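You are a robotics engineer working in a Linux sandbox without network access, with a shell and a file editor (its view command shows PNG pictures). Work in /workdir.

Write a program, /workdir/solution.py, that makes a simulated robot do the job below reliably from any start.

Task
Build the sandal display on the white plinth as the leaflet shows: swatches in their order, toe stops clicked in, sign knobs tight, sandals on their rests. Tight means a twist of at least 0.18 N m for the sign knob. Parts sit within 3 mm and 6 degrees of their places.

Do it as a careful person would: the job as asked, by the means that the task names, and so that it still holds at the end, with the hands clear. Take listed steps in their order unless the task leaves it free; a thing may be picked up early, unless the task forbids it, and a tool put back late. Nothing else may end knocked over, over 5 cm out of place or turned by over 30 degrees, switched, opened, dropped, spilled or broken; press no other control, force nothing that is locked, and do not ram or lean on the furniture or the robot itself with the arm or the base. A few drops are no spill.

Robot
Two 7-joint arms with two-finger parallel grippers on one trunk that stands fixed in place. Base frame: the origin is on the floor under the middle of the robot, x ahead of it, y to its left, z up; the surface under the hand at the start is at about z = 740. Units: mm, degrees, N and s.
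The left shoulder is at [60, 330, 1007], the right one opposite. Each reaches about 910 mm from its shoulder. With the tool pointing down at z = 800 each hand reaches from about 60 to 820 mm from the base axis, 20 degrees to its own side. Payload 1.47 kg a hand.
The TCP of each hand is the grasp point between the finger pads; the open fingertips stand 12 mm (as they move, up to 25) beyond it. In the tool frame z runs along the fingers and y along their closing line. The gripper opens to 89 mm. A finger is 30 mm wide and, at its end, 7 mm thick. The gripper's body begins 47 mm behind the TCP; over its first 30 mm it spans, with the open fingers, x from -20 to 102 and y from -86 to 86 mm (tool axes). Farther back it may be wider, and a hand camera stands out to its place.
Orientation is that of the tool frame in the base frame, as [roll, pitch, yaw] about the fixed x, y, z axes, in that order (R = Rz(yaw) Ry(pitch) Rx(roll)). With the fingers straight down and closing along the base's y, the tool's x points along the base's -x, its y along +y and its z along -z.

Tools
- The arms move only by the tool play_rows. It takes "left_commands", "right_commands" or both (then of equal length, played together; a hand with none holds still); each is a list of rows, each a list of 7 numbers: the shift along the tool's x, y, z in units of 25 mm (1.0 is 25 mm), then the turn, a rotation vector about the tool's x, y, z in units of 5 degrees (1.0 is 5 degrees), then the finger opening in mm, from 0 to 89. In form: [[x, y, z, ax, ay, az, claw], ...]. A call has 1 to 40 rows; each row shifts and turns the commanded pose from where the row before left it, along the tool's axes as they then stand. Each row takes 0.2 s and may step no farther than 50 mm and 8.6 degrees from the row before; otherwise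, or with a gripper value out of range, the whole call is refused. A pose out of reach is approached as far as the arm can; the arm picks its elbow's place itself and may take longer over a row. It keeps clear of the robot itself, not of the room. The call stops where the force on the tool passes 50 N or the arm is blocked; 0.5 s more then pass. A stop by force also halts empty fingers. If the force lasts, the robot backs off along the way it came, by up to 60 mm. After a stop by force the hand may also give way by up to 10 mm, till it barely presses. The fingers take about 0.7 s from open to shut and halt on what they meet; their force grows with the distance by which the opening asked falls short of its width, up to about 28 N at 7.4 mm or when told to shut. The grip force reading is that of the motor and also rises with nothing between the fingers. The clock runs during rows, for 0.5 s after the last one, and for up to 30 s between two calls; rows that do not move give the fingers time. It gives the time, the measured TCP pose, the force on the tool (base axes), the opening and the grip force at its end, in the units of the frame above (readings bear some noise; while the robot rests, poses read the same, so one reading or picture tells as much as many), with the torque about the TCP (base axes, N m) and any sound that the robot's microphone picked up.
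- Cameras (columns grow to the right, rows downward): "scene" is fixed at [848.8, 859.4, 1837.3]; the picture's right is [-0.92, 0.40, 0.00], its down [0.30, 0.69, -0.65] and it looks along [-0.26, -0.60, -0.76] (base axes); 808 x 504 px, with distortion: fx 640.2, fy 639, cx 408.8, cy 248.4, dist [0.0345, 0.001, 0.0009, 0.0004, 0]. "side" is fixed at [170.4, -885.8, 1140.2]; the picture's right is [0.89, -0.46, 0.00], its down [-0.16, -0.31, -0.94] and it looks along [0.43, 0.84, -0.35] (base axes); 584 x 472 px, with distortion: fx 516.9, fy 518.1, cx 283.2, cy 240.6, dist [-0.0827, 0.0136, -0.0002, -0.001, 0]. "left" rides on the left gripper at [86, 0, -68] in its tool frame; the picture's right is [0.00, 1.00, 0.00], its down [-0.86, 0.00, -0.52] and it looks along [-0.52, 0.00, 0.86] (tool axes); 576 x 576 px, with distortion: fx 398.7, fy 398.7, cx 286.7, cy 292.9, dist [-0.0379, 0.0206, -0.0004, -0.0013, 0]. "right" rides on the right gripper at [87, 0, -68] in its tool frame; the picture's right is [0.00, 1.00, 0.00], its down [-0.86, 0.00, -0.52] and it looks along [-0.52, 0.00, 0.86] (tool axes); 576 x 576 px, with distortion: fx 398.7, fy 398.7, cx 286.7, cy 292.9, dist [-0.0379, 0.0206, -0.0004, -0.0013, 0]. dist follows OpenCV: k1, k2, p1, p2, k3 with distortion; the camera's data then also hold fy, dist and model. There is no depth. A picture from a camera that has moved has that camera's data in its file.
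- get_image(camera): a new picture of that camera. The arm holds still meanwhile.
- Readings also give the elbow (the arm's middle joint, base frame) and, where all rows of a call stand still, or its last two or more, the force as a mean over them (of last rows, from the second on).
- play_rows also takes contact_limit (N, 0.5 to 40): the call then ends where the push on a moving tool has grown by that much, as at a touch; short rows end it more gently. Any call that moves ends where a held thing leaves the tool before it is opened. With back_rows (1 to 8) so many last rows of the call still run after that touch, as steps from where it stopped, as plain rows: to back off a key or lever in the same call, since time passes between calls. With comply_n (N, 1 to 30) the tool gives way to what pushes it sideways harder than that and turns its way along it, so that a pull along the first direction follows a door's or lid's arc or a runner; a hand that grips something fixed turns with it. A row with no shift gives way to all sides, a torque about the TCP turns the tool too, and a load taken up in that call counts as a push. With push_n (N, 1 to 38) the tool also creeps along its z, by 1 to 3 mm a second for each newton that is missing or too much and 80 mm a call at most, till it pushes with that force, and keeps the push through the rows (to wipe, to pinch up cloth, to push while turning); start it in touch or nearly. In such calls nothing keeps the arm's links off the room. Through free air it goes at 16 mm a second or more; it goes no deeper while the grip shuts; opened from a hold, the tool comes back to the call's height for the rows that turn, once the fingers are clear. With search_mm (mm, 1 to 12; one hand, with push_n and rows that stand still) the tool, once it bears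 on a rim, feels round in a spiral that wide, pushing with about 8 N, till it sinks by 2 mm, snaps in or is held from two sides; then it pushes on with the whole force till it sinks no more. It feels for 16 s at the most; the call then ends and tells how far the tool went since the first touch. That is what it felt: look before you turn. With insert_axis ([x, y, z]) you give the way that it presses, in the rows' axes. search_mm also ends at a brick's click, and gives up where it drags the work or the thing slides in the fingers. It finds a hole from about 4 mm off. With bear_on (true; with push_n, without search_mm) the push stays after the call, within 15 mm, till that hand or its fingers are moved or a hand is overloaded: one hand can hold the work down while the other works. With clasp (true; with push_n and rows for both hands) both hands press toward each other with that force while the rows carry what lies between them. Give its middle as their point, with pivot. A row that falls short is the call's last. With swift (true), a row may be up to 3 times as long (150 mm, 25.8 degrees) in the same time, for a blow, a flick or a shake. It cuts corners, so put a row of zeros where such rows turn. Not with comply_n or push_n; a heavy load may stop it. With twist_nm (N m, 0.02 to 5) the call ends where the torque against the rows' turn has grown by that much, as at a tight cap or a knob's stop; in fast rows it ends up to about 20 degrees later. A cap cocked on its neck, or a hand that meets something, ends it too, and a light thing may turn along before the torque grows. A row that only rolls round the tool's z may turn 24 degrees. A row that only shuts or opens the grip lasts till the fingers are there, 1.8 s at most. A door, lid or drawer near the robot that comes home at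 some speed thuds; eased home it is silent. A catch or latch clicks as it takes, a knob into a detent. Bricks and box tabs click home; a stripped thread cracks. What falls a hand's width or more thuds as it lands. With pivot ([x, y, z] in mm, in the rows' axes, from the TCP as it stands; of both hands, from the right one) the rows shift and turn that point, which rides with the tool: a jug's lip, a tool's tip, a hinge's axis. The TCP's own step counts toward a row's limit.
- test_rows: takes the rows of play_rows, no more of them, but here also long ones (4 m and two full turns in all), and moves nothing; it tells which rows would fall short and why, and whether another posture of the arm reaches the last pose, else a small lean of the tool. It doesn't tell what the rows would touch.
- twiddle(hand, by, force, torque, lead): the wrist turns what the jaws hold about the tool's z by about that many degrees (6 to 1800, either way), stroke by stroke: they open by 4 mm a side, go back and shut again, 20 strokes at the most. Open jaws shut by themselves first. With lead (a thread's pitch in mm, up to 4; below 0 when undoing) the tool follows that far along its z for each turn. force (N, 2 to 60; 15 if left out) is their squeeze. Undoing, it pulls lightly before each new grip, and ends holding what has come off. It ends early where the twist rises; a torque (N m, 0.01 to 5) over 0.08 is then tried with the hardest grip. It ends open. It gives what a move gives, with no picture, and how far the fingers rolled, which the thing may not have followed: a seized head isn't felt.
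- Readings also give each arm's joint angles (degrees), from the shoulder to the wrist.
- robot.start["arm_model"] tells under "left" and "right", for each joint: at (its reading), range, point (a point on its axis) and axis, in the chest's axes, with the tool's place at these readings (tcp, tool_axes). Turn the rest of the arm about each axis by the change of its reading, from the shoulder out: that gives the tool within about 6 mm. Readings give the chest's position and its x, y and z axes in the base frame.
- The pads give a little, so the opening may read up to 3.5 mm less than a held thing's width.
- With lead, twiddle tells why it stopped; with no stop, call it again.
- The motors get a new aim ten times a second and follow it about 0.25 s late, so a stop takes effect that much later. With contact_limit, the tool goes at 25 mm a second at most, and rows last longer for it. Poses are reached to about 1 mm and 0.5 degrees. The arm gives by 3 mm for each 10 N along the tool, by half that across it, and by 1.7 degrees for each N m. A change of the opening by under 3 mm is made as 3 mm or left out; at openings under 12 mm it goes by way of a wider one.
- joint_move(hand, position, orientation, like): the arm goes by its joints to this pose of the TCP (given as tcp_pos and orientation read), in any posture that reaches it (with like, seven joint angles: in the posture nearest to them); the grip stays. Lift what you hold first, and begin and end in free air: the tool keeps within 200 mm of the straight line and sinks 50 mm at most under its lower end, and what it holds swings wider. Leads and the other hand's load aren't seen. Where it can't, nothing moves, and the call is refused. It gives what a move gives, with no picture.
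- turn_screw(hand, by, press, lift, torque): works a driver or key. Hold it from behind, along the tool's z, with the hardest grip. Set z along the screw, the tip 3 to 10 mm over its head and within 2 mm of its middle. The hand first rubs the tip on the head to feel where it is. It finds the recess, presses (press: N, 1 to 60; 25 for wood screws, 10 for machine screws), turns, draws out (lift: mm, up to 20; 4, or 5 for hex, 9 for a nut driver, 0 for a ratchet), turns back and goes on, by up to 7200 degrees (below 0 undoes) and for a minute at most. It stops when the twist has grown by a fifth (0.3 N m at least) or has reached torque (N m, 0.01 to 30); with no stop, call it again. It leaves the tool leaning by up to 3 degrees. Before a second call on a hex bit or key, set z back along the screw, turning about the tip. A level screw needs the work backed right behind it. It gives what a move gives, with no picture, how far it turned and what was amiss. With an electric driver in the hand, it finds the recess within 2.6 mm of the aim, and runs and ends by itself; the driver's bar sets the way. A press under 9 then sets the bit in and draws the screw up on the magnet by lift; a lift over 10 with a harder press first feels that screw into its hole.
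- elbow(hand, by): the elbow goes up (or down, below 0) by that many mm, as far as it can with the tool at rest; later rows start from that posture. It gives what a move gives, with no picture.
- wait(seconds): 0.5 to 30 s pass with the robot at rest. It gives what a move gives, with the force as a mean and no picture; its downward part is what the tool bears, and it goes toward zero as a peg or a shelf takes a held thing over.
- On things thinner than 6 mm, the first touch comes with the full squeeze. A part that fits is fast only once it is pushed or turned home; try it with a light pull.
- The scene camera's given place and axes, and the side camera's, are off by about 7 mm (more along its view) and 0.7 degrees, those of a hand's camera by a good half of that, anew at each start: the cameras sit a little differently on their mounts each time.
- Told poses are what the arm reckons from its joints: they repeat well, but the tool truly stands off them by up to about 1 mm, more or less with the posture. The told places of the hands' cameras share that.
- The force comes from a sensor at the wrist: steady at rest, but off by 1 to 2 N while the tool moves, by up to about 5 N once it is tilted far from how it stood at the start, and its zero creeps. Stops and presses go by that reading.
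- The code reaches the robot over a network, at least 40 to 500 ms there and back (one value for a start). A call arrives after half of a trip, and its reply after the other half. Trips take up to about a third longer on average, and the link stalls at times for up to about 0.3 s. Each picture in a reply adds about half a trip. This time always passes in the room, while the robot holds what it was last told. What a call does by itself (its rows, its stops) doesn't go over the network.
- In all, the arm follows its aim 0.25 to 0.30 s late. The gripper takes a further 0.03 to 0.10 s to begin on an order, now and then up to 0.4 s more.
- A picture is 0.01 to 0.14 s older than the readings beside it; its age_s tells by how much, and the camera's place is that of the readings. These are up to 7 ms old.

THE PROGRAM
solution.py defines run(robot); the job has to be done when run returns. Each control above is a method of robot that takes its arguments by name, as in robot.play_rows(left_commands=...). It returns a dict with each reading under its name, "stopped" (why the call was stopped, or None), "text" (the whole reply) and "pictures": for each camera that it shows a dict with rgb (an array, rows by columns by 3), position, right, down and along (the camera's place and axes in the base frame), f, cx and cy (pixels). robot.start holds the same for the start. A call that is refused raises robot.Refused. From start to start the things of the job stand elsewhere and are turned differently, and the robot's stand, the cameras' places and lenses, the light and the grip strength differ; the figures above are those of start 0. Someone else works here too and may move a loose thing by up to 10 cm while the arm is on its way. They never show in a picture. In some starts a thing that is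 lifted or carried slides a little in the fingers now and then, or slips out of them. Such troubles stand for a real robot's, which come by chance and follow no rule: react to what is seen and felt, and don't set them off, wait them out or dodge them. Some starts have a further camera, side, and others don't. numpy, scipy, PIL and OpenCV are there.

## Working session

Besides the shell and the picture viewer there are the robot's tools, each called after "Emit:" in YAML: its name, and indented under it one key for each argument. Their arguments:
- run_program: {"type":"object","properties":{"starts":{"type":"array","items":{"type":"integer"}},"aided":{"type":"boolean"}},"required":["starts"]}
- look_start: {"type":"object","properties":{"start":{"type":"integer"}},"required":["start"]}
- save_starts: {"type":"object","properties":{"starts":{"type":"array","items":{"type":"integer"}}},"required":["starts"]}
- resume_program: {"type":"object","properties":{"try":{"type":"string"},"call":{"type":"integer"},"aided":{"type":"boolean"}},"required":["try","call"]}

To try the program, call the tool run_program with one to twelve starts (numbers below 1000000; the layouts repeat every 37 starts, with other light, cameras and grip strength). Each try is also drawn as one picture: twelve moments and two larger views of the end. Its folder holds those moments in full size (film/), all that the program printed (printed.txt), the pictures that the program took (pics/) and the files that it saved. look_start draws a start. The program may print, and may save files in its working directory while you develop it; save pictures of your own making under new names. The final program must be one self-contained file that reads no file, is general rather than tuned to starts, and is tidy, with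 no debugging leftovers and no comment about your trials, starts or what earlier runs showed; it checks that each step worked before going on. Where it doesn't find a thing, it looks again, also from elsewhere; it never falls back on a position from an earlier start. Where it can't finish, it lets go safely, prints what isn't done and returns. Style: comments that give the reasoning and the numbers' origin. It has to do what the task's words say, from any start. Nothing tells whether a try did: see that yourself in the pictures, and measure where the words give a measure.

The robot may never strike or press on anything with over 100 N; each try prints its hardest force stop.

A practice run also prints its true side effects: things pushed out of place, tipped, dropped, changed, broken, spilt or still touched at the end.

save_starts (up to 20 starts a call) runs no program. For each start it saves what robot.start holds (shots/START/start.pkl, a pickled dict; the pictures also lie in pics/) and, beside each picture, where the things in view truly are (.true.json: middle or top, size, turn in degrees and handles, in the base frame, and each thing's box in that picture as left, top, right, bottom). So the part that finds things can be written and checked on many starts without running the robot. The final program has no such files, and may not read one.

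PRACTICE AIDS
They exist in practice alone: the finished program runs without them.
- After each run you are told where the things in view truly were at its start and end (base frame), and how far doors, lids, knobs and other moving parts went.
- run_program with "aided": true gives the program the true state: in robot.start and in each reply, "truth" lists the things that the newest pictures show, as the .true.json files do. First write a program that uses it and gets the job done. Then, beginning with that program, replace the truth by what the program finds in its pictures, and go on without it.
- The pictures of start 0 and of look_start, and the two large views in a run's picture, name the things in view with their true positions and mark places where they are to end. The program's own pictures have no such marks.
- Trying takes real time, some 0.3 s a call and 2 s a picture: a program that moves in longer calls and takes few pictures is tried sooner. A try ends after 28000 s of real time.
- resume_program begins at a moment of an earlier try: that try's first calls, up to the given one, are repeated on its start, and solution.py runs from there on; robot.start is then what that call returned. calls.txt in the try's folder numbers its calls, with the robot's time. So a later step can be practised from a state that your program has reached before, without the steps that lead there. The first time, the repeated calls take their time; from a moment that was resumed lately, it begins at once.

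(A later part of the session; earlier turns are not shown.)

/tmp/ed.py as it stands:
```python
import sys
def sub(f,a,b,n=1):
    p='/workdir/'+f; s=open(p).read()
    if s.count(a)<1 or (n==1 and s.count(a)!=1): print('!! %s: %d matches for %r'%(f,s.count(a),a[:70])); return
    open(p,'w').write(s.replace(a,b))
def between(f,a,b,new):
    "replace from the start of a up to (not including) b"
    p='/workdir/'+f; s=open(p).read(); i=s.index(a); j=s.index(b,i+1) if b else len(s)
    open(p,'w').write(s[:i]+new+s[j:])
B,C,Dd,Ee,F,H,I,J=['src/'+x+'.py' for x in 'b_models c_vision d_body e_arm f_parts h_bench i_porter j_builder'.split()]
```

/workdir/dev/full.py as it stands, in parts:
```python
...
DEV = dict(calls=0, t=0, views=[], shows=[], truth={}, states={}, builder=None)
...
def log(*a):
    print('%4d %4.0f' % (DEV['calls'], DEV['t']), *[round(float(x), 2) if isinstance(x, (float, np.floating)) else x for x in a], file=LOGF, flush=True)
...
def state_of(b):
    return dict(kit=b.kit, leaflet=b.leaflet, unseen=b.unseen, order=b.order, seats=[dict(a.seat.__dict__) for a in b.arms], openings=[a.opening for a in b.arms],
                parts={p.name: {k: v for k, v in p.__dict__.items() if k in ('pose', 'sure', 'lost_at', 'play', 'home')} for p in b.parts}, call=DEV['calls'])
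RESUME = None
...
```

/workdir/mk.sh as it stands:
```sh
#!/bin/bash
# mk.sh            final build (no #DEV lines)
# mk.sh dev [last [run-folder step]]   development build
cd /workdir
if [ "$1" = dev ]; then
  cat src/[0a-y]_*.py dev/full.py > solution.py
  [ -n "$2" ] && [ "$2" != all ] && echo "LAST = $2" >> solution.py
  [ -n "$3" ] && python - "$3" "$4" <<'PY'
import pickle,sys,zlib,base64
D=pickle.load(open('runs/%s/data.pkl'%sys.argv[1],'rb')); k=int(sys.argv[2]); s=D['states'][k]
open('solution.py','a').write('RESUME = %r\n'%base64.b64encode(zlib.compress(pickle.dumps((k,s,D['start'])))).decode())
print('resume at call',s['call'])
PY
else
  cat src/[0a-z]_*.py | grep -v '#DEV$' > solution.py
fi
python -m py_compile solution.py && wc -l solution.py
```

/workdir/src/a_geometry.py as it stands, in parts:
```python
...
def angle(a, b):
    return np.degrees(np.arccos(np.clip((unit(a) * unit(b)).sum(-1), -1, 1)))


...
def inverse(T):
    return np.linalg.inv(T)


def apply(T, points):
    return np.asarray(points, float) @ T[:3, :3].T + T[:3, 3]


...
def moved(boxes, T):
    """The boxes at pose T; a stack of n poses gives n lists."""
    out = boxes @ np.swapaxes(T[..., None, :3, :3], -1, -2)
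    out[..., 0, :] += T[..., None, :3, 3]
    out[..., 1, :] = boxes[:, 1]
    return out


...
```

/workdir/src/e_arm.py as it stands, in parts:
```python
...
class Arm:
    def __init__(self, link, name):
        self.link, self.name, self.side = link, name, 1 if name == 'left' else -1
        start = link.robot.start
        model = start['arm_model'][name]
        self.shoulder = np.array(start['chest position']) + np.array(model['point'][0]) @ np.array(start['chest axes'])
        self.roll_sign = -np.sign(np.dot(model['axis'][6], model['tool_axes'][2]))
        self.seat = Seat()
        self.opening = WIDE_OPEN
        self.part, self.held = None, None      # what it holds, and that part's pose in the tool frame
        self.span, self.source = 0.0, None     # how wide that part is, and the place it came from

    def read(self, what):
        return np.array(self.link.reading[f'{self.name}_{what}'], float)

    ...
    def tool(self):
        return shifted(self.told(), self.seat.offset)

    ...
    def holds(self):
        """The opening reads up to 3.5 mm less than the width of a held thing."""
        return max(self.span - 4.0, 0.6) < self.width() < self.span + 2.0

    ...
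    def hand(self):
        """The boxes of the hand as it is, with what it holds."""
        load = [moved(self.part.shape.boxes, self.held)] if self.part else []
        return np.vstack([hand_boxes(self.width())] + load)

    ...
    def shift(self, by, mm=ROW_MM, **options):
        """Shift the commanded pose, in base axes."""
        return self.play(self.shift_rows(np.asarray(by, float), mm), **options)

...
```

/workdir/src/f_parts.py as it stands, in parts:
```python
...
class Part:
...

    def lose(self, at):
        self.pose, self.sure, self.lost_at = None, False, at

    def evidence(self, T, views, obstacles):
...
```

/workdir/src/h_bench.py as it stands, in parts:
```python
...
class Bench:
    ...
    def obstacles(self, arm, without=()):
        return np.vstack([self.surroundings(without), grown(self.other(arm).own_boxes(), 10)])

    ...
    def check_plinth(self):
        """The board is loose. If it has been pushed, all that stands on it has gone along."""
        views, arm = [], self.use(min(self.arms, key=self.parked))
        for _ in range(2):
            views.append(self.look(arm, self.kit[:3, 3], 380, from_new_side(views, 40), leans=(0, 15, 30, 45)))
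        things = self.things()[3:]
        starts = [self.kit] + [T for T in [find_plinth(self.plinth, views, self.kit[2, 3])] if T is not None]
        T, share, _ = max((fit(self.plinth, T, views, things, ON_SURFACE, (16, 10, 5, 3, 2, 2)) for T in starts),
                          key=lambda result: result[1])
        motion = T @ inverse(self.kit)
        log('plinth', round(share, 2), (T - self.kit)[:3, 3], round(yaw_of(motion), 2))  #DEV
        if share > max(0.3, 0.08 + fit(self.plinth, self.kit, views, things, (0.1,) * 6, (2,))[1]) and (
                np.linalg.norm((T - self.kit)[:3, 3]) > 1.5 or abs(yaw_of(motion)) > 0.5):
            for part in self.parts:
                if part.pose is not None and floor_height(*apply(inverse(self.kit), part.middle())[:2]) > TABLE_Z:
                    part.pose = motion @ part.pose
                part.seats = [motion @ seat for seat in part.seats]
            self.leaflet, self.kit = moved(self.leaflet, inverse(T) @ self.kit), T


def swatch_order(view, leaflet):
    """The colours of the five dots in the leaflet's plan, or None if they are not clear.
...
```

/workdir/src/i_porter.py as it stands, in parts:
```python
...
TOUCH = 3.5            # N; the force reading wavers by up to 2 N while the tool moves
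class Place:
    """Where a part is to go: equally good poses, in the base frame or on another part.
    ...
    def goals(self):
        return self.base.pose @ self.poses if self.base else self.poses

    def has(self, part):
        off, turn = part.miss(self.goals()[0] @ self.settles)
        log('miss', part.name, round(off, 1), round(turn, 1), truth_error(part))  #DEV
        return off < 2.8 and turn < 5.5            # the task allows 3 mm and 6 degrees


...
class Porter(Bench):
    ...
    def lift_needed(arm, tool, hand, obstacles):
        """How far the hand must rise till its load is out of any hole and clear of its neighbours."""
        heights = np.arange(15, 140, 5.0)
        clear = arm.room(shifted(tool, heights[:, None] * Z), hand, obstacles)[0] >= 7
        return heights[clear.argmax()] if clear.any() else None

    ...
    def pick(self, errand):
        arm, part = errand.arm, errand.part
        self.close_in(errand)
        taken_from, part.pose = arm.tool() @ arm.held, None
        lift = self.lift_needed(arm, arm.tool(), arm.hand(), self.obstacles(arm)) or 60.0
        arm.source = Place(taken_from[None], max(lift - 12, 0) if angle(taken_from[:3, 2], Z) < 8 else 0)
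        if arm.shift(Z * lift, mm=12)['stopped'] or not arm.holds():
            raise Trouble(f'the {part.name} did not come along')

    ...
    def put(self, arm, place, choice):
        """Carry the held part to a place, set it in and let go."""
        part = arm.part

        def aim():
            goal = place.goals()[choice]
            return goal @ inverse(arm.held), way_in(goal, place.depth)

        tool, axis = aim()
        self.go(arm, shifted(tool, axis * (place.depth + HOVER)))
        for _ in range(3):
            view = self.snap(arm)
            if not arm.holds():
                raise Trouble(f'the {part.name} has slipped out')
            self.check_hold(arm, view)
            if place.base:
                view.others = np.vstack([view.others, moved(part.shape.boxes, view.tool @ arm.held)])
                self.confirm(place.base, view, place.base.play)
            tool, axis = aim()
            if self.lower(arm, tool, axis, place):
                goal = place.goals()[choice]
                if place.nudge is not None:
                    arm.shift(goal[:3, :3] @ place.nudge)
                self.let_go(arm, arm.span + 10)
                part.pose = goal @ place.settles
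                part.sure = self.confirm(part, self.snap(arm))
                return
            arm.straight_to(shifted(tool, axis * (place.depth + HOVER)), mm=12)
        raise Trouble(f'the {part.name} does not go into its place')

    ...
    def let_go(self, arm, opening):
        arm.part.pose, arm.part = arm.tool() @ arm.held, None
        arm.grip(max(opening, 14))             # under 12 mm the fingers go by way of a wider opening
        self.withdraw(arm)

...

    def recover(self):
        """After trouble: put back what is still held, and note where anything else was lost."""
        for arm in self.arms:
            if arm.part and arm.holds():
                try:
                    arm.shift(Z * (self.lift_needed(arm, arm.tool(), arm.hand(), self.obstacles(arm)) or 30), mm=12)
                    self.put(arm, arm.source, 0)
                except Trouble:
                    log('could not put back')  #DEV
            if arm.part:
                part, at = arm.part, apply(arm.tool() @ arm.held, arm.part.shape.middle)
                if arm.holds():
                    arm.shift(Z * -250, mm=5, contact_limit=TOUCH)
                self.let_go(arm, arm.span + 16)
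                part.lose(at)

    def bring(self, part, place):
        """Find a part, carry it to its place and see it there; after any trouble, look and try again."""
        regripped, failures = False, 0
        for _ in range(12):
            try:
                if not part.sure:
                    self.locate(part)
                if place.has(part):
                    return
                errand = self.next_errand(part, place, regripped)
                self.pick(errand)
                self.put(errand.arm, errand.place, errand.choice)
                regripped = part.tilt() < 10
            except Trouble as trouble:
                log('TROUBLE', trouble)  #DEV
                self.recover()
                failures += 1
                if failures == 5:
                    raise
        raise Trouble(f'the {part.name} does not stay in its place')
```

```bash
cd /workdir; cat src/c_vision.py; cat dev/mock.py; cat dev/mockall.sh; cat dev/lib.py; ls runs dev
```

```text
# ----------------------------------------------------------------------------------------------
# Seeing. A part is placed by pulling its model's edges onto the edges in one or more pictures.
# ----------------------------------------------------------------------------------------------


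class Seat:
    """What is learnt about one hand: its arm's offset, its camera's true seat and colour cast."""

    def __init__(self):
        self.offset, self.mount, self.white = np.zeros(3), np.eye(4), np.ones(3, np.float32)


class View:
    """One picture of a hand camera, with the camera's pose and the part that the fingers hide."""

    def __init__(self, picture, told_tool, opening, seat):
        axes = np.array([picture[key] for key in ('right', 'down', 'along')], float).T
        self.told = pose(picture['position'], Rotation.from_matrix(axes).as_matrix())
        self.told_tool, self.opening, self.seat = told_tool, opening, seat
        self.focal = np.array([picture['f'], picture.get('fy', picture['f'])])
        self.centre = np.array([picture['cx'], picture['cy']])
        self.dist = np.array(picture.get('dist', np.zeros(5)), float)
        self.rgb = cv2.GaussianBlur(np.ascontiguousarray(picture['rgb']), (0, 0), 0.7)
        self.others = np.zeros((0, 5, 3))      # the other arm, where it may be in the way
        self.update()

    def update(self):
        self.tool = shifted(self.told_tool, self.seat.offset)
        self.camera = shifted(self.told, self.seat.offset) @ self.seat.mount
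        self.eye = self.camera[:3, 3]
        self.maps, self.news = {}, None
        self.open = np.ones(self.rgb.shape[:2], np.uint8)
        palm = box((-24, 24), (-53, 53), (-56, -46))
        for points in corners(moved(grown(np.vstack([finger_boxes(self.opening), palm]), 1.0), self.tool)):
            if self.local(points)[:, 2].min() > 15:
                cv2.fillConvexPoly(self.open, cv2.convexHull(self.project(points).round().astype(np.int32)), 0)

    def local(self, points):
        return (points - self.eye) @ self.camera[:3, :3]

    def project(self, points):
        q = self.local(np.asarray(points, float))
        xy = np.clip(q[..., :2] / np.maximum(q[..., 2:], 1.0), -3, 3)
        x, y = xy[..., 0], xy[..., 1]
        k1, k2, p1, p2, k3 = self.dist
        r = np.minimum(x * x + y * y, 1.5)         # the lens model holds only inside the picture
        scale = 1 + r * (k1 + r * (k2 + r * k3))
        return self.centre + self.focal * np.stack([x * scale + 2 * p1 * x * y + p2 * (r + 2 * x * x),
                                                    y * scale + 2 * p2 * x * y + p1 * (r + 2 * y * y)], -1)

    def rays(self, pixels):
        lens = np.array([[self.focal[0], 0, self.centre[0]], [0, self.focal[1], self.centre[1]], [0, 0, 1]])
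        flat = cv2.undistortPoints(np.asarray(pixels, float).reshape(-1, 1, 2), lens, self.dist)[:, 0]
        return unit(np.c_[flat, np.ones(len(flat))] @ self.camera[:3, :3].T)

    def sample(self, image, pixels):
        return cv2.remap(image, pixels.astype(np.float32), None, cv2.INTER_LINEAR, borderMode=cv2.BORDER_REPLICATE)

    def shows(self, points, obstacles=()):
        """Which points lie in the picture, hidden neither by the fingers nor by the boxes."""
        pixels = self.project(points)
        ok = (self.local(points)[:, 2] > 30) & ((pixels > 4) & (pixels < np.array(self.open.shape[::-1]) - 5)).all(1)
        ok[ok] = self.open[pixels[ok, 1].astype(int), pixels[ok, 0].astype(int)] > 0
        for boxes in (obstacles, self.others):
            if len(boxes) and ok.any():
                ok[ok] = ray_lengths(self.eye, points[ok] - self.eye, boxes) > 1
        return ok

    def discount(self, things, boxes, table, leaflet):
        """From now on, edges count little off the table, on the leaflet, and where known things
        (pairs of shape and pose) or the boxes account for them."""
        rays = self.rays(np.stack(np.meshgrid(*(np.arange(2, size, 4) for size in self.open.shape[::-1])), -1))
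        on_table = ray_lengths(self.eye, rays, table) < ray_lengths(self.eye, rays, leaflet)
        on_table = on_table.reshape(len(self.open[2::4]), -1).astype(np.float32)
        self.news = 0.25 + 0.75 * cv2.resize(cv2.erode(on_table, np.ones((3, 3))), self.open.shape[::-1])
        ends = corners(boxes)[:, [(a, a | bit) for a in range(8) for bit in (1, 2, 4) if not a & bit]].reshape(-1, 2, 3)
        points = np.vstack([np.linspace(a, b, int(np.linalg.norm(b - a) / 2) + 2) for a, b in ends])
        pixels = [self.project(points[self.shows(points, grown(boxes, -1.5))])]
        pixels += [visible_edges(shape, T, self, ())[2] for shape, T in things]
        for u, v in np.vstack(pixels).round().astype(int):
            cv2.circle(self.news, (u, v), 3, 0.25, -1)

    def picture(self):
        if 'picture' not in self.maps:
            self.maps['picture'] = self.rgb.astype(np.float32)
        return self.maps['picture']

    def colour(self, name):
        """For each pixel, from 0 to 1, how well it goes with one of the kit's colours."""
        if name not in self.maps:
            if len(self.maps) > 3:
                self.maps.clear()              # they take 1.3 MB each and are quickly made anew
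            self.maps[name] = colour_map(self.picture() / self.seat.white, name)
        return self.maps[name]


def ramp(value, zero, one):
    return np.clip((value - zero) / (one - zero), 0, 1).astype(np.float32)


def colour_map(rgb, name):
    """The kit's colours lie well apart in u = log(r/g) and w = log(g/b), whatever the exposure.

    The board is at (0.13, 0.26), the racks at (0.23, 0.32), table and plinth at (0, 0)."""
    r, g, b = np.moveaxis(np.log(rgb + 6), 2, 0)
    u, w = r - g, g - b
    if name in ('black', 'white'):
        small = cv2.medianBlur(cv2.resize(g, None, fx=0.125, fy=0.125, interpolation=cv2.INTER_AREA), 3)
        bright = cv2.resize(cv2.blur(cv2.dilate(small, np.ones((17, 17))), (9, 9)), g.shape[::-1])
        if name == 'white':
            return ramp(np.abs(u + w), 0.3, 0.14) * ramp(np.abs(u), 0.16, 0.08) * ramp(g - bright, -1.2, -0.8)
        tint = 0.22 * ramp(g - bright, -1.0, -2.0)           # dark faces take on the board's colour
        return (ramp(g - bright, -0.3, -0.65) * ramp(np.abs(u + w) - 1.5 * tint, 0.3, 0.16)
                * ramp(np.abs(u) - tint, 0.2, 0.1))
    return {'blue': lambda: ramp(w, -0.13, -0.26) * ramp(u, 0.0, -0.12),
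            'teal': lambda: ramp(u, -0.12, -0.28) * ramp(np.abs(w), 0.32, 0.2),
            'green': lambda: ramp(u, 0.0, -0.12) * ramp(w, 0.18, 0.3),
            'red': lambda: ramp(u - w, 0.18, 0.36),
            'yellow': lambda: ramp(w - 2.2 * u, -0.05, 0.2) * ramp(w, 0.42, 0.65) * ramp(u, -0.02, 0.06),
            'brass': lambda: ramp(w - 1.7 * u, 0.05, 0.3) * ramp(w, 0.42, 0.7) * ramp(u, -0.02, 0.06),
            'tan': lambda: ramp(u, 0.27, 0.37) * ramp(w - u, -0.02, 0.1) * ramp(w - 2 * u, 0.15, 0.0),
            'brown': lambda: ramp(u - 0.5 * w, 0.09, 0.15) * ramp(w - u, 0.18, 0.06) * ramp(u - w, 0.36, 0.22),
            }[name]()


def visible_edges(shape, T, view, obstacles):
    """The model's edge points that a view shows, with their pixels and outward normals."""
    eye = apply(inverse(T), view.eye)
    sight = eye - shape.points
    front_a, front_b = ((face * sight).sum(1) > 0 for face in (shape.face_a, shape.face_b))
    outline = front_a ^ front_b
    # A crease is told from the outline only where neither of its faces is seen at a graze.
    square_on = np.minimum((shape.face_a * unit(sight)).sum(1), (shape.face_b * unit(sight)).sum(1)) > 0.15
    index = np.nonzero(outline | (square_on & shape.sharp))[0]
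    for k, piece in enumerate(shape.pieces):
        if piece.planes is not None and len(shape.pieces) > 1:
            depth = shape.points[index] @ piece.planes[:, :3].T + piece.planes[:, 3] + 0.2
            rate = sight[index] @ piece.planes[:, :3].T + 1e-9
            enter = np.where(rate < 0, -depth / rate, 0).max(1)
            leave = np.where(rate > 0, -depth / rate, 1).min(1)
            index = index[(enter >= leave) | (shape.piece[index] == k)]
    index = index[view.shows(apply(T, shape.points[index]), obstacles)]
    points, steps = apply(T, shape.points[index]), shape.steps[index] @ T[:3, :3].T
    pixels = view.project(points)
    along = view.project(points + steps / 2) - view.project(points - steps / 2)
    normals = unit(along[:, ::-1] * (1, -1))
    outward = np.where(shape.mark[index, None], np.cross(shape.steps, shape.face_a)[index],
                       (shape.face_a + shape.face_b)[index])
    flip = ((view.project(points + unit(outward) @ T[:3, :3].T) - pixels) * normals).sum(1) < 0
    normals[flip] *= -1
    return index, points, pixels, normals, np.linalg.norm(along, axis=1), (outline | shape.mark)[index]


class Match:
    """For each visible edge point of a model, the likeliest edge in the picture within reach."""

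    def __init__(self, shape, T, view, obstacles, reach):
        index, self.points, self.pixels, self.normals, length, outline = visible_edges(shape, T, view, obstacles)
        self.index, self.length = index, length * np.where(outline, 1.0, 0.4)
        if not len(index):
            self.offset = self.strength = np.zeros(0)
            self.slope = np.zeros((0, 3))
            return
        span = int(np.ceil(reach)) + 1
        steps = np.arange(-span - 4, span + 5)
        line = self.pixels[:, None] + steps[:, None] * self.normals[:, None]
        beside = self.normals[:, None, ::-1] * (1.3, -1.3)
        rgb = sum(view.sample(view.picture(), line + k * beside) for k in (-1, 0, 1)) / 3

        def at(values, by):
            return values[:, 4 + by:values.shape[1] - 4 + by]

        step = at(rgb, 1) - at(rgb, -1)
        rise = np.linalg.norm(step, axis=2)
        # Contrast relative to the brightness there; the 25 keeps grain in the dark from counting.
        contrast = rise / (np.linalg.norm(at(rgb, 2) + at(rgb, -2), axis=2) / 2 + 25)
        score = contrast ** 2 / (contrast ** 2 + 0.07 ** 2)
        score[shape.hole[index]] *= step[shape.hole[index]].sum(2) > 0         # holes are darker inside
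        for k, piece in enumerate(shape.pieces):
            mine = shape.piece[index] == k
            if piece.colour and mine.any():
                member = view.sample(view.colour(piece.colour), line[mine])
                inside, outside = ((at(member, 2 * s) + at(member, 4 * s)) / 2 for s in (-1, 1))
                score[mine] *= (0.1 + 0.9 * inside) * np.where(outline[mine, None], 1 - 0.7 * outside,
                                                               0.1 + 0.9 * outside)
        if view.news is not None:
            score *= at(view.sample(view.news, line), 0)
        before, here, after = rise[:, :-2], rise[:, 1:-1], rise[:, 2:]
        score = score[:, 1:-1] * (here >= before) * (here > after)
        place = steps[5:-5] + 0.5 * (before - after) / np.minimum(before + after - 2 * here, -1e-6)
        best = np.arange(len(index)), (score * np.exp(-(steps[5:-5] / (reach + 1)) ** 2)).argmax(1)
        self.strength = score[best]
        self.offset = np.where(self.strength > 0, place[best], 0)
        # How many pixels the edge moves along its normal for each mm that the point moves.
        q, scaled = view.local(self.points), self.normals * view.focal
        slope = np.c_[scaled, -(scaled * q[:, :2]).sum(1) / q[:, 2]] / q[:, 2:]
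        self.slope = slope @ view.camera[:3, :3].T

    def weights(self):
        """Neighbouring points err alike, so a view counts as 30 independent ones at most."""
        return self.strength * self.length / max(self.length.sum() / 30, 6.0)

    def by_motion(self, about):
        """Pixels per mm of shift and per degree of turn about a point, in the base frame."""
        return np.c_[self.slope, np.radians(np.cross(self.points - about, self.slope))]

    def support(self, only=slice(None), width=1.2):
        """The length, in pixels, of the model's edges that the picture bears out."""
        return (self.length * self.strength * np.exp(-0.5 * (self.offset / width) ** 2))[only].sum()


def robust_step(J, offsets, weights, prior, drift, scale):
    """Least squares that disregard stray matches, with a prior that pulls drift back to zero."""
    step = np.zeros(J.shape[1])
    for width in (2 * scale, scale, scale):
        w = weights / (1 + ((offsets - J @ step) / width) ** 2) ** 2
        step = np.linalg.solve(J.T @ (J * w[:, None]) + np.diag(prior), J.T @ (w * offsets) - prior * drift)
    return step


# How far a first guess may be off: mm along and degrees about x, y and z.
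ON_SURFACE = np.array([20, 20, 0.02, 0.02, 0.02, 20])
ANY_POSE = np.array([20, 20, 10, 20, 20, 20])


def fit(shape, T, views, obstacles, doubt=ANY_POSE, reaches=(12, 8, 5, 3, 2, 2), axes=np.eye(3)):
    """The pose near T that suits the views, the share of its edges found, and their length."""
    drift, frame = np.zeros(6), np.kron(np.eye(2), axes)
    obstacles = [between(view.eye, apply(T, shape.middle), shape.size.max(), obstacles) for view in views]
    for reach in reaches:
        about = apply(T, shape.middle)
        matches = [Match(shape, T, view, boxes, reach) for view, boxes in zip(views, obstacles)]
        step = robust_step(np.vstack([m.by_motion(about) for m in matches]) @ frame,
                           np.hstack([m.offset for m in matches]), np.hstack([m.weights() for m in matches]),
                           1.0 / np.square(doubt), drift, 0.6 + reach / 3)
        drift += step
        step = frame @ step
        T = shifted(turned(T, spin(step[3:]), about), step[:3])
    matches = [Match(shape, T, view, boxes, 2) for view, boxes in zip(views, obstacles)]
    length = sum(m.length.sum() for m in matches)
    return T, sum(m.support() for m in matches) / (length + 20), length


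def between(eye, point, size, boxes):
    """Those of the boxes that may hide something of this size at the point."""
    if not len(boxes):
        return boxes
    z = unit(point - eye)
    x = unit(np.cross(z, X if abs(z[0]) < 0.9 else Y))
    half = size / 2 + 20
    beam = box((-half, half), (-half, half), (0, np.linalg.norm(point - eye) + half),
               pose(eye, np.c_[x, np.cross(z, x), z]))
    return grown(boxes[box_gaps(np.repeat(beam, len(boxes), 0), boxes) < 0], -0.8)


def find_plinth(plinth, views, height):
    """Coarse pose of the plinth: a pale rectangle with a rim of warm-coloured board round it.

    Floor and table can pass for that, so the wells and sockets must be seen in it as well."""
    guesses, cell = [], 3.0
    u, v = np.meshgrid(np.arange(100, 1000, cell), np.arange(-500, 500, cell), indexing='ij')
    for yaw in range(-12, 13, 3):
        frame = pose((0, 0, height), spin(Z * yaw))
        points = apply(frame, np.c_[u.ravel(), v.ravel(), np.zeros(u.size)])
        total, seen = np.zeros(u.shape), np.zeros(u.shape)
        for view in views:
            rgb = view.sample(view.picture(), view.project(points).reshape(*u.shape, 2)) + 6
            shown = view.shows(points).reshape(u.shape)
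            total += np.log(rgb[..., 0] / rgb[..., 2]) * shown
            seen += shown

        def band(x, y, at=(0, 0)):
            size = (int(y / cell) | 1, int(x / cell) | 1)
            sums = [np.roll(cv2.blur(a, size), [-round(s / cell) for s in at], (0, 1)) for a in (total, seen)]
            return np.where(sums[1] > 0.3, sums[0] / (sums[1] + 1e-6), np.nan)

        inside = band(300, 280)
        rims = [band(9, 280, (s * 163, 0)) for s in (1, -1)] + [band(300, 9, (0, s * 153)) for s in (1, -1)]
        contrast = np.nan_to_num(np.array(rims) - inside)
        score = (contrast.mean(0) + contrast.min(0)) / 2
        for _ in range(3):
            i, j = np.unravel_index(score.argmax(), score.shape)
            guesses.append((score[i, j], frame @ pose((u[i, j], v[i, j], 0))))
            score[np.hypot(u - u[i, j], v - v[i, j]) < 60] = 0
    tried = []
    for _, guess in sorted(guesses, key=lambda entry: -entry[0]):
        if len(tried) < 5 and all(np.linalg.norm((guess - T)[:3, 3]) > 40 for T in tried):
            tried.append(guess)
            for view in views:
                T = fit(plinth, guess, [view], (), (20, 20, 10, 1, 1, 5), (20, 12, 8, 5, 3, 2))[0]
                match = Match(plinth, T, view, (), 2)
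                holes = plinth.hole[match.index]
                if match.support(only=holes) > max(150, 0.35 * match.length[holes].sum()):
                    return pose((*T[:2, 3], height), spin(Z * yaw_of(T)))
    return None


def calibrate(plinth, kit, views, obstacles, height_known):
    """Fit the plinth's pose and the seats of the cameras that took the views, all together.

    Returns the pose and, for each view, the share of the plinth's edges that was found."""
    seats = list({id(view.seat): view.seat for view in views}.values())
    # The plinth lies level. As stated, a camera's seat is off by some 4 mm and 0.4 degrees and
    # an arm by about 1 mm. Turning hands tell all of these apart, except for the height.
    free = 0.01 if height_known else 1.0
    doubt = np.array([30, 30, 10 * free, 0.05, 0.05, 5] + [6, 6, 6, 0.6, 0.6, 0.6, 1, 1, free] * len(seats))
    drift = np.zeros(len(doubt))
    for reach in (5, 3, 2, 2) if height_known else (22, 16, 12, 8, 5, 3, 2):
        matches = [Match(plinth, kit, view, grown(moved(obstacles, kit), -0.8), reach) for view in views]
        rows = []
        for view, match in zip(views, matches):
            J, at = np.zeros((len(match.offset), len(doubt))), 6 + 9 * seats.index(view.seat)
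            J[:, :6] = match.by_motion(kit[:3, 3])
            J[:, at:at + 6] = -match.by_motion(view.eye) @ np.kron(np.eye(2), view.camera[:3, :3])
            J[:, at + 6:at + 9] = -match.slope
            rows.append(J)
        step = robust_step(np.vstack(rows), np.hstack([m.offset for m in matches]),
                           np.hstack([m.weights() for m in matches]), 1.0 / doubt ** 2, drift, 0.8 + reach / 3)
        drift += step
        kit = pose(kit[:3, 3] + step[:3], spin(step[3:6]) @ kit[:3, :3])
        for seat, change in zip(seats, step[6:].reshape(-1, 9)):
            seat.mount = seat.mount @ pose(change[:3], spin(change[3:6]))
            seat.offset = seat.offset + change[6:]
        for view in views:
            view.update()
    return kit, [m.support() / (m.length.sum() + 20) for m in matches]


def white_of(views, kit):
    """A camera's colour cast, from the plinth's white top."""
    grid = np.mgrid[-100:101:10, -90:91:10, 0:1].reshape(3, -1).T
    points = apply(kit, grid)
    rgb = np.vstack([view.sample(view.picture(), view.project(points)[None])[0, view.shows(points)] for view in views])
    rgb = rgb[rgb.max(1) <= max(245, np.percentile(rgb.max(1), 20))]          # clipped pixels have no cast
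    return np.median(rgb / rgb[:, 1:2], axis=0).astype(np.float32)

"kinematic mock: runs the planner over the saved layouts without the simulator"
exec(open('/workdir/dev/lib.py').read())
import time,traceback
VERB=os.environ.get('V')
def log(*a):
    if VERB or a[0] in ('TROUBLE','stroke','  click poses'): print('   ',*a)
class Refused(Exception): pass
class Fake:
    Refused=Refused
    def __init__(s,n):
        s.start=pickle.load(open(f'/workdir/shots/{n}/start.pkl','rb')); s.r=dict(s.start); s.t=0; s.calls=0
    def setup(s,b): s.arms={a.name:a for a in b.arms}; s.T={a.name:a.told() for a in b.arms}; s.b=b
    def walk(s,h,rows):
        T=s.T[h]; out=[]
        for r in rows:
            T=T@pose(np.array(r[:3])*25,spin(np.array(r[3:6])*5)); out.append(T)
        return np.array(out)
    def test_rows(s,**k):
        (key,rows),=k.items(); h=key.split('_')[0]; s.calls+=1
        if len(rows)>40: raise Refused('long')
        P=Posture(s.arms[h].shoulder,s.walk(h,rows))
        return dict(text='ok' if np.isfinite(P.strain()).all() else 'fall short')
    def play_rows(s,**k):
        s.calls+=1; n=0; s.r['text']=''; s.r['stopped']=None
        if len([h for h in s.T if h+'_commands' in k])==2:
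            assert len(k['left_commands'])==len(k['right_commands']); s.r['text']='heard: snap'
        for h in s.T:
            rows=k.get(h+'_commands')
            if rows is None: continue
            R=np.array(rows); f=3 if k.get('swift') else 1
            assert 1<=len(rows)<=40 and np.linalg.norm(R[:,:3],axis=1).max()<=2*f and np.linalg.norm(R[:,3:6],axis=1).max()<=1.72*f,(R,)
            T=s.T[h]=s.walk(h,rows)[-1]; a=s.arms[h]; P=Posture(a.shoulder,T[None]); n=len(rows)
            j=list(s.r[h+'_joint angles']); j[6]=P.roll[0]*a.roll_sign
            s.r.update({h+'_tcp_pos':T[:3,3].tolist(),h+'_orientation':Rotation.from_matrix(T[:3,:3]).as_euler('xyz',degrees=True).tolist(),h+'_joint angles':j,h+'_elbow':P.elbow[0].tolist(),h+'_gripper_width':rows[-1][6] or (a.span if a.part else 27 if s.knob else 0)})
        s.t+=0.2*n+0.8; return dict(s.r)
    def elbow(s,**k): return dict(s.r)
    knob=False
Arm.holds=lambda s:True
Bench.snap=lambda s,a:type('V',(),dict(others=np.zeros((0,5,3)),tool=a.tool(),camera=a.tool()@CAMERA))()
Bench.confirm=lambda s,*a:True
Porter.check_hold=lambda s,*a:None
def _loc(s,p): v=[]; s.close_look(p,v); s.close_look(p,v); p.sure=True
Bench.locate=_loc
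def _t(s,p):
    a,T,st=s.stroke_for(p); p.pose=shifted(p.pose,Z*-6)
Builder.tighten=_t
def layout(n,f,b):
    T={}
    for x in glob.glob(f'/workdir/shots/{n}/pics/*.true.json'):
        for t in json.load(open(x))['things']: T[(t['name'],tuple(t['centre']))]=t
    T=list(T.values()); sp=[t for t in T if t['name']=='sign pole' and t['centre'][1]>0][0]
    b.kit=pose((sp['centre'][0]-75,sp['centre'][1]-410,765)); b.unseen=b.unseen[:0]; b.order=list(PRINTED)
    b.leaflet=grown(moved(leaflet_shape().boxes,pose((240,48,-25))),5)
    b.ticket.pose=b.kit@pose((-143.3,407,-13),spin(Y*3))
    for side in SIDES:
        b.posts[side].pose=b.kit@pose((20,side*RACK_Y,-14)); b.poles[side].pose=b.kit@pose((75,side*RACK_Y,-14)); b.stops[side].pose=b.kit@pose((-35,side*RACK_Y,6))
        b.rests[side].pose=b.kit@pose((-9.5,side*325,-3.4),spin(Y*-3)); b.knobs[side].pose=b.kit@pose((-190,side*350,-25))
    for p in b.parts: p.sure=p.pose is not None
    def put(p,t,yaw,tilt=np.eye(3)): p.pose=levelled(pose(t['centre'],tilt@spin(Z*yaw))@pose(-p.shape.middle),p)
    for t in T:
        k=apply(inverse(b.kit),t['centre']); out=X*np.sign(k[0]) if abs(k[0]-10)-179>abs(k[1])-439 else Y*np.sign(k[1])
        if 'swatch' in t['name']:
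            p=b.swatches[t['name'].split()[0]]; put(p,t,0,spin(np.cross(Z,out)*t['tilt']))
            low=apply(p.pose,p.shape.vertices)[:,2].min(); p.pose[2,3]+=max(0,740-low)
        if 'holder' in t['name']:
            b.holder.pose=pose(t['centre'],spin(Z*(t['yaw']+90))@spin(Y*t['tilt']))@pose(-b.holder.shape.middle)
        if 'sandal' in t['name']: put(b.sandals[int(np.sign(k[1]))],t,t['yaw']+180)
        if t['name']=='display sign': b.sign.pose=pose(t['centre'],spin(Z*(t['yaw']+90))@spin(Y*t['tilt']))@pose(-b.sign.shape.middle)
    for k,p in enumerate(b.parts):
        if p.pose is None: print('   unseen',p.name); p.pose=b.kit@pose((120+3*k,-200-9*k,-16))
for n in map(int,sys.argv[1:] if 'NOMAIN' not in globals() else []):
    f=Fake(n); b=Builder(f); f.setup(b); layout(n,f,b); t0=time.time(); picks=[]
    pk=b.pick
    def pick(e): picks.append(e.part.name.split()[-2][:2]+e.part.name.split()[-1][:2]+e.arm.name[0].upper() if ' ' in e.part.name else e.part.name[:3]); pk(e)
    b.pick=pick
    for words,work in b.steps()[1:]:
        try: work()
        except Trouble as e: print('   FAILED',words,e)
    print(n,b.kit[:2,3],'cpu %.0f t %.0f calls %d'%(time.time()-t0,f.t,f.calls),len(picks),' '.join(picks),flush=True)
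cd /workdir; export OMP_NUM_THREADS=1; (python dev/mock.py $(seq 0 17) > /tmp/m1.txt 2>&1 &  python dev/mock.py $(seq 18 36) > /tmp/m2.txt 2>&1; wait); cat /tmp/m1.txt /tmp/m2.txt | grep -v "TROUBLE\|stroke" | cut -c1-${1:-200} | tail -90; grep -h stroke /tmp/m?.txt | awk '{print $3}' | sort | uniq -c
"the program's modules, for offline tests"
import glob,json,pickle,sys,os
for f in sorted(glob.glob('/workdir/src/[a-y]_*.py')): exec(compile(open(f).read(),f,'exec'))
np.set_printoptions(suppress=True,precision=2,linewidth=200)
def save(name,rgb): cv2.imwrite('/workdir/v/'+name,np.ascontiguousarray(rgb[...,::-1]))
def sheet(ims,n):
    h=max(i.shape[0] for i in ims); w=max(i.shape[1] for i in ims)
    ims=[np.pad(i,((0,h-i.shape[0]),(0,w-i.shape[1]),(0,0))) for i in ims]
    while len(ims)%n: ims.append(np.zeros_like(ims[0]))
    return np.vstack([np.hstack(ims[i:i+n]) for i in range(0,len(ims),n)])
def label(im,t):
    im=np.ascontiguousarray(im); cv2.putText(im,str(t),(3,14),0,0.45,(255,0,255),1); return im
def old_view(png,opening=89,seat=None):
    c=json.load(open(png[:-4]+'.json')); c['rgb']=cv2.imread(png)[...,::-1].copy()
    cam=pose(c['position'],np.array([c['right'],c['down'],c['along']]).T)
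    return View(c,cam@inverse(CAMERA),opening,seat or Seat())
def overlay(shape,T,view,obst=(),size=400,pad=12,gamma=0.7,dots=True,mask=False):
    "crop round the model with its visible edge points"
    m=Match(shape,T,view,grown(obst,-0.8) if len(obst) else obst,2)
    uv=view.project(apply(T,shape.vertices)); c=(uv.min(0)+uv.max(0))/2; r=min(np.ptp(uv,axis=0).max()/2+pad,300); s=size/(2*r)
    M=np.array([[s,0,size/2-s*c[0]],[0,s,size/2-s*c[1]]])
    im=((view.rgb/255.)**gamma*255).astype(np.uint8)
    if mask: im=im//(2-view.open[...,None])
    im=cv2.warpAffine(im,M,(size,size),flags=cv2.INTER_CUBIC)
    if dots:
      for p,st,o in zip(m.pixels,m.strength,m.offset):
        q=(M[:,:2]@p+M[:,2]); good=st*np.exp(-.5*(o/1.2)**2)>0.35
        cv2.circle(im,(int(q[0]*8),int(q[1]*8)),9,(0,255,0) if good else (255,0,255),-1,cv2.LINE_AA,3)
    return im
def load_run(d):
    D=pickle.load(open(d+'/data.pkl','rb')); seats={}; V=[]
    for x in D['views']:
        v=View.__new__(View); v.__dict__.update(x)
        s=seats.setdefault(x['hand'],Seat()); s.__dict__.update(x['seat']); v.seat=s; v.update(); V.append(v)
    T={}
    for v in V:
        for t in v.truth or []: T.setdefault((t['name'],tuple(np.round(np.array(t['centre'])/8))),t)
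    return D['kit'],V,list(T.values())
RUNS=sorted(glob.glob('/workdir/runs/021_*')+glob.glob('/workdir/runs/023_*'))
def crop(v,p,r,size=250,g=.55,text=''):
    p=np.asarray(p,float); c=v.project(p[None])[0]; rr=r*v.focal[0]/np.linalg.norm(p-v.eye); s=size/2/rr
    im=cv2.warpAffine(((v.rgb/255.)**g*255).astype(np.uint8),np.array([[s,0,size/2-s*c[0]],[0,s,size/2-s*c[1]]]),(size,size),flags=cv2.INTER_CUBIC)
    return label(im,'%s d%.0f el%.0f'%(text,np.linalg.norm(p-v.eye),90-angle(v.eye-p,Z)))
def nearest(V,p,n=3): return sorted([v for v in V if v.shows(np.asarray(p,float)[None])[0]],key=lambda v:np.linalg.norm(v.eye-p))[:n]

def log(*a): pass
def trace(*a): pass
def keep(*a): pass
def show(*a): pass
def truth_error(*a): return ''
def run_data(d):
    d=sorted(glob.glob('/workdir/runs/'+d+'*'))[0] if not d.startswith('/') else d
    D=pickle.load(open(d+'/data.pkl','rb')); D['dir']=d; return D
def view_at(D,call):
    x=[v for v in D['views'] if v['call']==call][0]; v=View.__new__(View); v.__dict__.update(x)
    v.seat=Seat(); v.seat.__dict__.update(D['final']['seats'][x['hand']=='right'])
    f=sorted([p for p in glob.glob(D['dir']+'/pics/*.png') if not os.path.basename(p).startswith('000')],key=lambda p:int(os.path.basename(p).split('_')[0]))
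    f=f[len(f)-len(D['views']):][[u['call'] for u in D['views']].index(call)]; assert x['hand'] in f
    v.rgb=cv2.GaussianBlur(cv2.imread(f)[...,::-1].copy(),(0,0),0.7); v.update(); return v
def offline(D,state=None):
    "a Builder in a saved state, with no robot behind it"
    class R: start=dict(D['start']); Refused=Exception
    b=Builder(R); s=D['final'] if state is None else D['states'][state]
    b.kit,b.leaflet,b.unseen,b.order=s['kit'],s['leaflet'],s['unseen'],s['order']
    for a,x in zip(b.arms,s['seats']): a.seat.__dict__.update(x)
    for p in b.parts: p.__dict__.update(s['parts'][p.name])
    return b
dev:
ba.py
exp.py
full.py
geo.py
ins.py
lib.py
meas.py
mini.py
mock.py
mockall.sh
opt.py
run_survey.py
shows.py

runs:
003_start0
004_start0
005_start0
006_start0
007_start0
008_start0
009_start0
010_start0
011_start0
012_start0
013_start0
014_start0
015_start0
016_start0
017_start0
018_start0
019_start0
020_start0
021_start0
021_start13
023_start18
023_start20
023_start27
023_start28
023_start32
023_start36
023_start4
023_start54
023_start68
023_start7
024_start118
024_start126
024_start131
024_start140
025_start148
025_start149
025_start150
025_start151
025_start153
025_start156
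025_start157
025_start158
025_start160
025_start161
025_start164
025_start167
026_start148
026_start151
026_start156
026_start164
026_start167
```

```bash
cd /workdir; cat > /tmp/e1.py <<'EOF'
exec(open('/tmp/ed.py').read())
sub(I,'''    def has(self, part):''','''    def go_along(self, motion):
        if not self.base:
            self.poses = motion @ self.poses

    def has(self, part):''')
sub(I,'''        part = arm.part

        def aim():''','''        part, arm.target = arm.part, place

        def aim():''')
sub(I,'''        arm.source = Place(taken_from[None], max(lift - 12, 0) if angle(taken_from[:3, 2], Z) < 8 else 0)
''','''        arm.source = Place(taken_from[None], max(lift - 12, 0) if angle(taken_from[:3, 2], Z) < 8 else 0)
        arm.target = arm.source
''')
between(I,'''    def recover(self):''','''    def bring(self''','''    def recover(self):
        """After trouble: put back what is still held, and note where anything else was lost."""
        for arm in self.arms:
            seats = [place.goals()[0] for place in (arm.source, arm.target) if arm.part and place.depth]
            if arm.part and arm.holds():
                try:
                    arm.shift(Z * (self.lift_needed(arm, arm.tool(), arm.hand(), self.obstacles(arm)) or 30), mm=12)
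                    self.put(arm, arm.source, 0)
                except Trouble:
                    log('could not put back')  #DEV
            if arm.part:
                part, at = arm.part, apply(arm.tool() @ arm.held, arm.part.shape.middle)
                if arm.holds():
                    arm.shift(Z * -250, mm=5, contact_limit=TOUCH)
                self.let_go(arm, arm.span + 16)
                part.lose(at, seats)

''')
sub(I,'''                failures += 1
                if failures == 5:
                    raise
''','''                failures += 1
                if failures == 5:
                    raise
                if failures % 2 == 0:
                    place.go_along(self.check_plinth())
''')
sub(F,'''    def lose(self, at):
        self.pose, self.sure, self.lost_at = None, False, at
''','''    def lose(self, at, seats=()):
        self.pose, self.sure, self.lost_at, self.seats = None, False, at, list(seats)
''')
sub(Ee,'''        self.span, self.source = 0.0, None     # how wide that part is, and the place it came from
''','''        self.span = 0.0                        # how wide that part is
        self.source = self.target = None       # the places that it came from and is bound for
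''')
sub(H,'''        """The board is loose. If it has been pushed, all that stands on it has gone along."""''','''        """The board is loose. If it has been pushed, all that stands on it has gone along; returns that motion."""''')
sub(H,'''            self.leaflet, self.kit = moved(self.leaflet, inverse(T) @ self.kit), T
''','''            self.leaflet, self.kit = moved(self.leaflet, inverse(T) @ self.kit), T
            return motion
        return np.eye(4)
''')
sub('dev/full.py',"('pose', 'sure', 'lost_at', 'play', 'home')","('pose', 'sure', 'lost_at', 'play', 'seats')")
EOF
python /tmp/e1.py; ./mk.sh dev; cat dev/shows.py | head -30; free -m; nproc
```

```text
2656 solution.py
"shows.py run [from [to [filter]]] -> v/s.png"
import sys,glob,pickle,cv2,numpy as np
d=sorted(glob.glob('/workdir/runs/'+sys.argv[1]+'*')); a=int(sys.argv[2]) if len(sys.argv)>2 else 0; b=int(sys.argv[3]) if len(sys.argv)>3 else 10**9; f=sys.argv[4] if len(sys.argv)>4 else ''
ims=[]
for x in d:
    if '_start' in sys.argv[1] and not x.endswith(sys.argv[1]): continue
    ims+=[cv2.imdecode(np.frombuffer(j,np.uint8),1) for c,n,t,j in pickle.load(open(x+'/data.pkl','rb'))['shows'] if a<=c<=b and all(w in n+' '+t for w in f.split())]
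print(len(ims)); ims=ims[:30]; n=6 if len(ims)>15 else 5 if len(ims)>4 else len(ims)
while len(ims)%n: ims.append(np.zeros_like(ims[0]))
cv2.imwrite('/workdir/v/s.png',np.vstack([np.hstack(ims[i:i+n]) for i in range(0,len(ims),n)]))
               total        used        free      shared  buff/cache   available
Mem:            3984         360        3395          13         455        3624
Swap:              0           0           0
2
```

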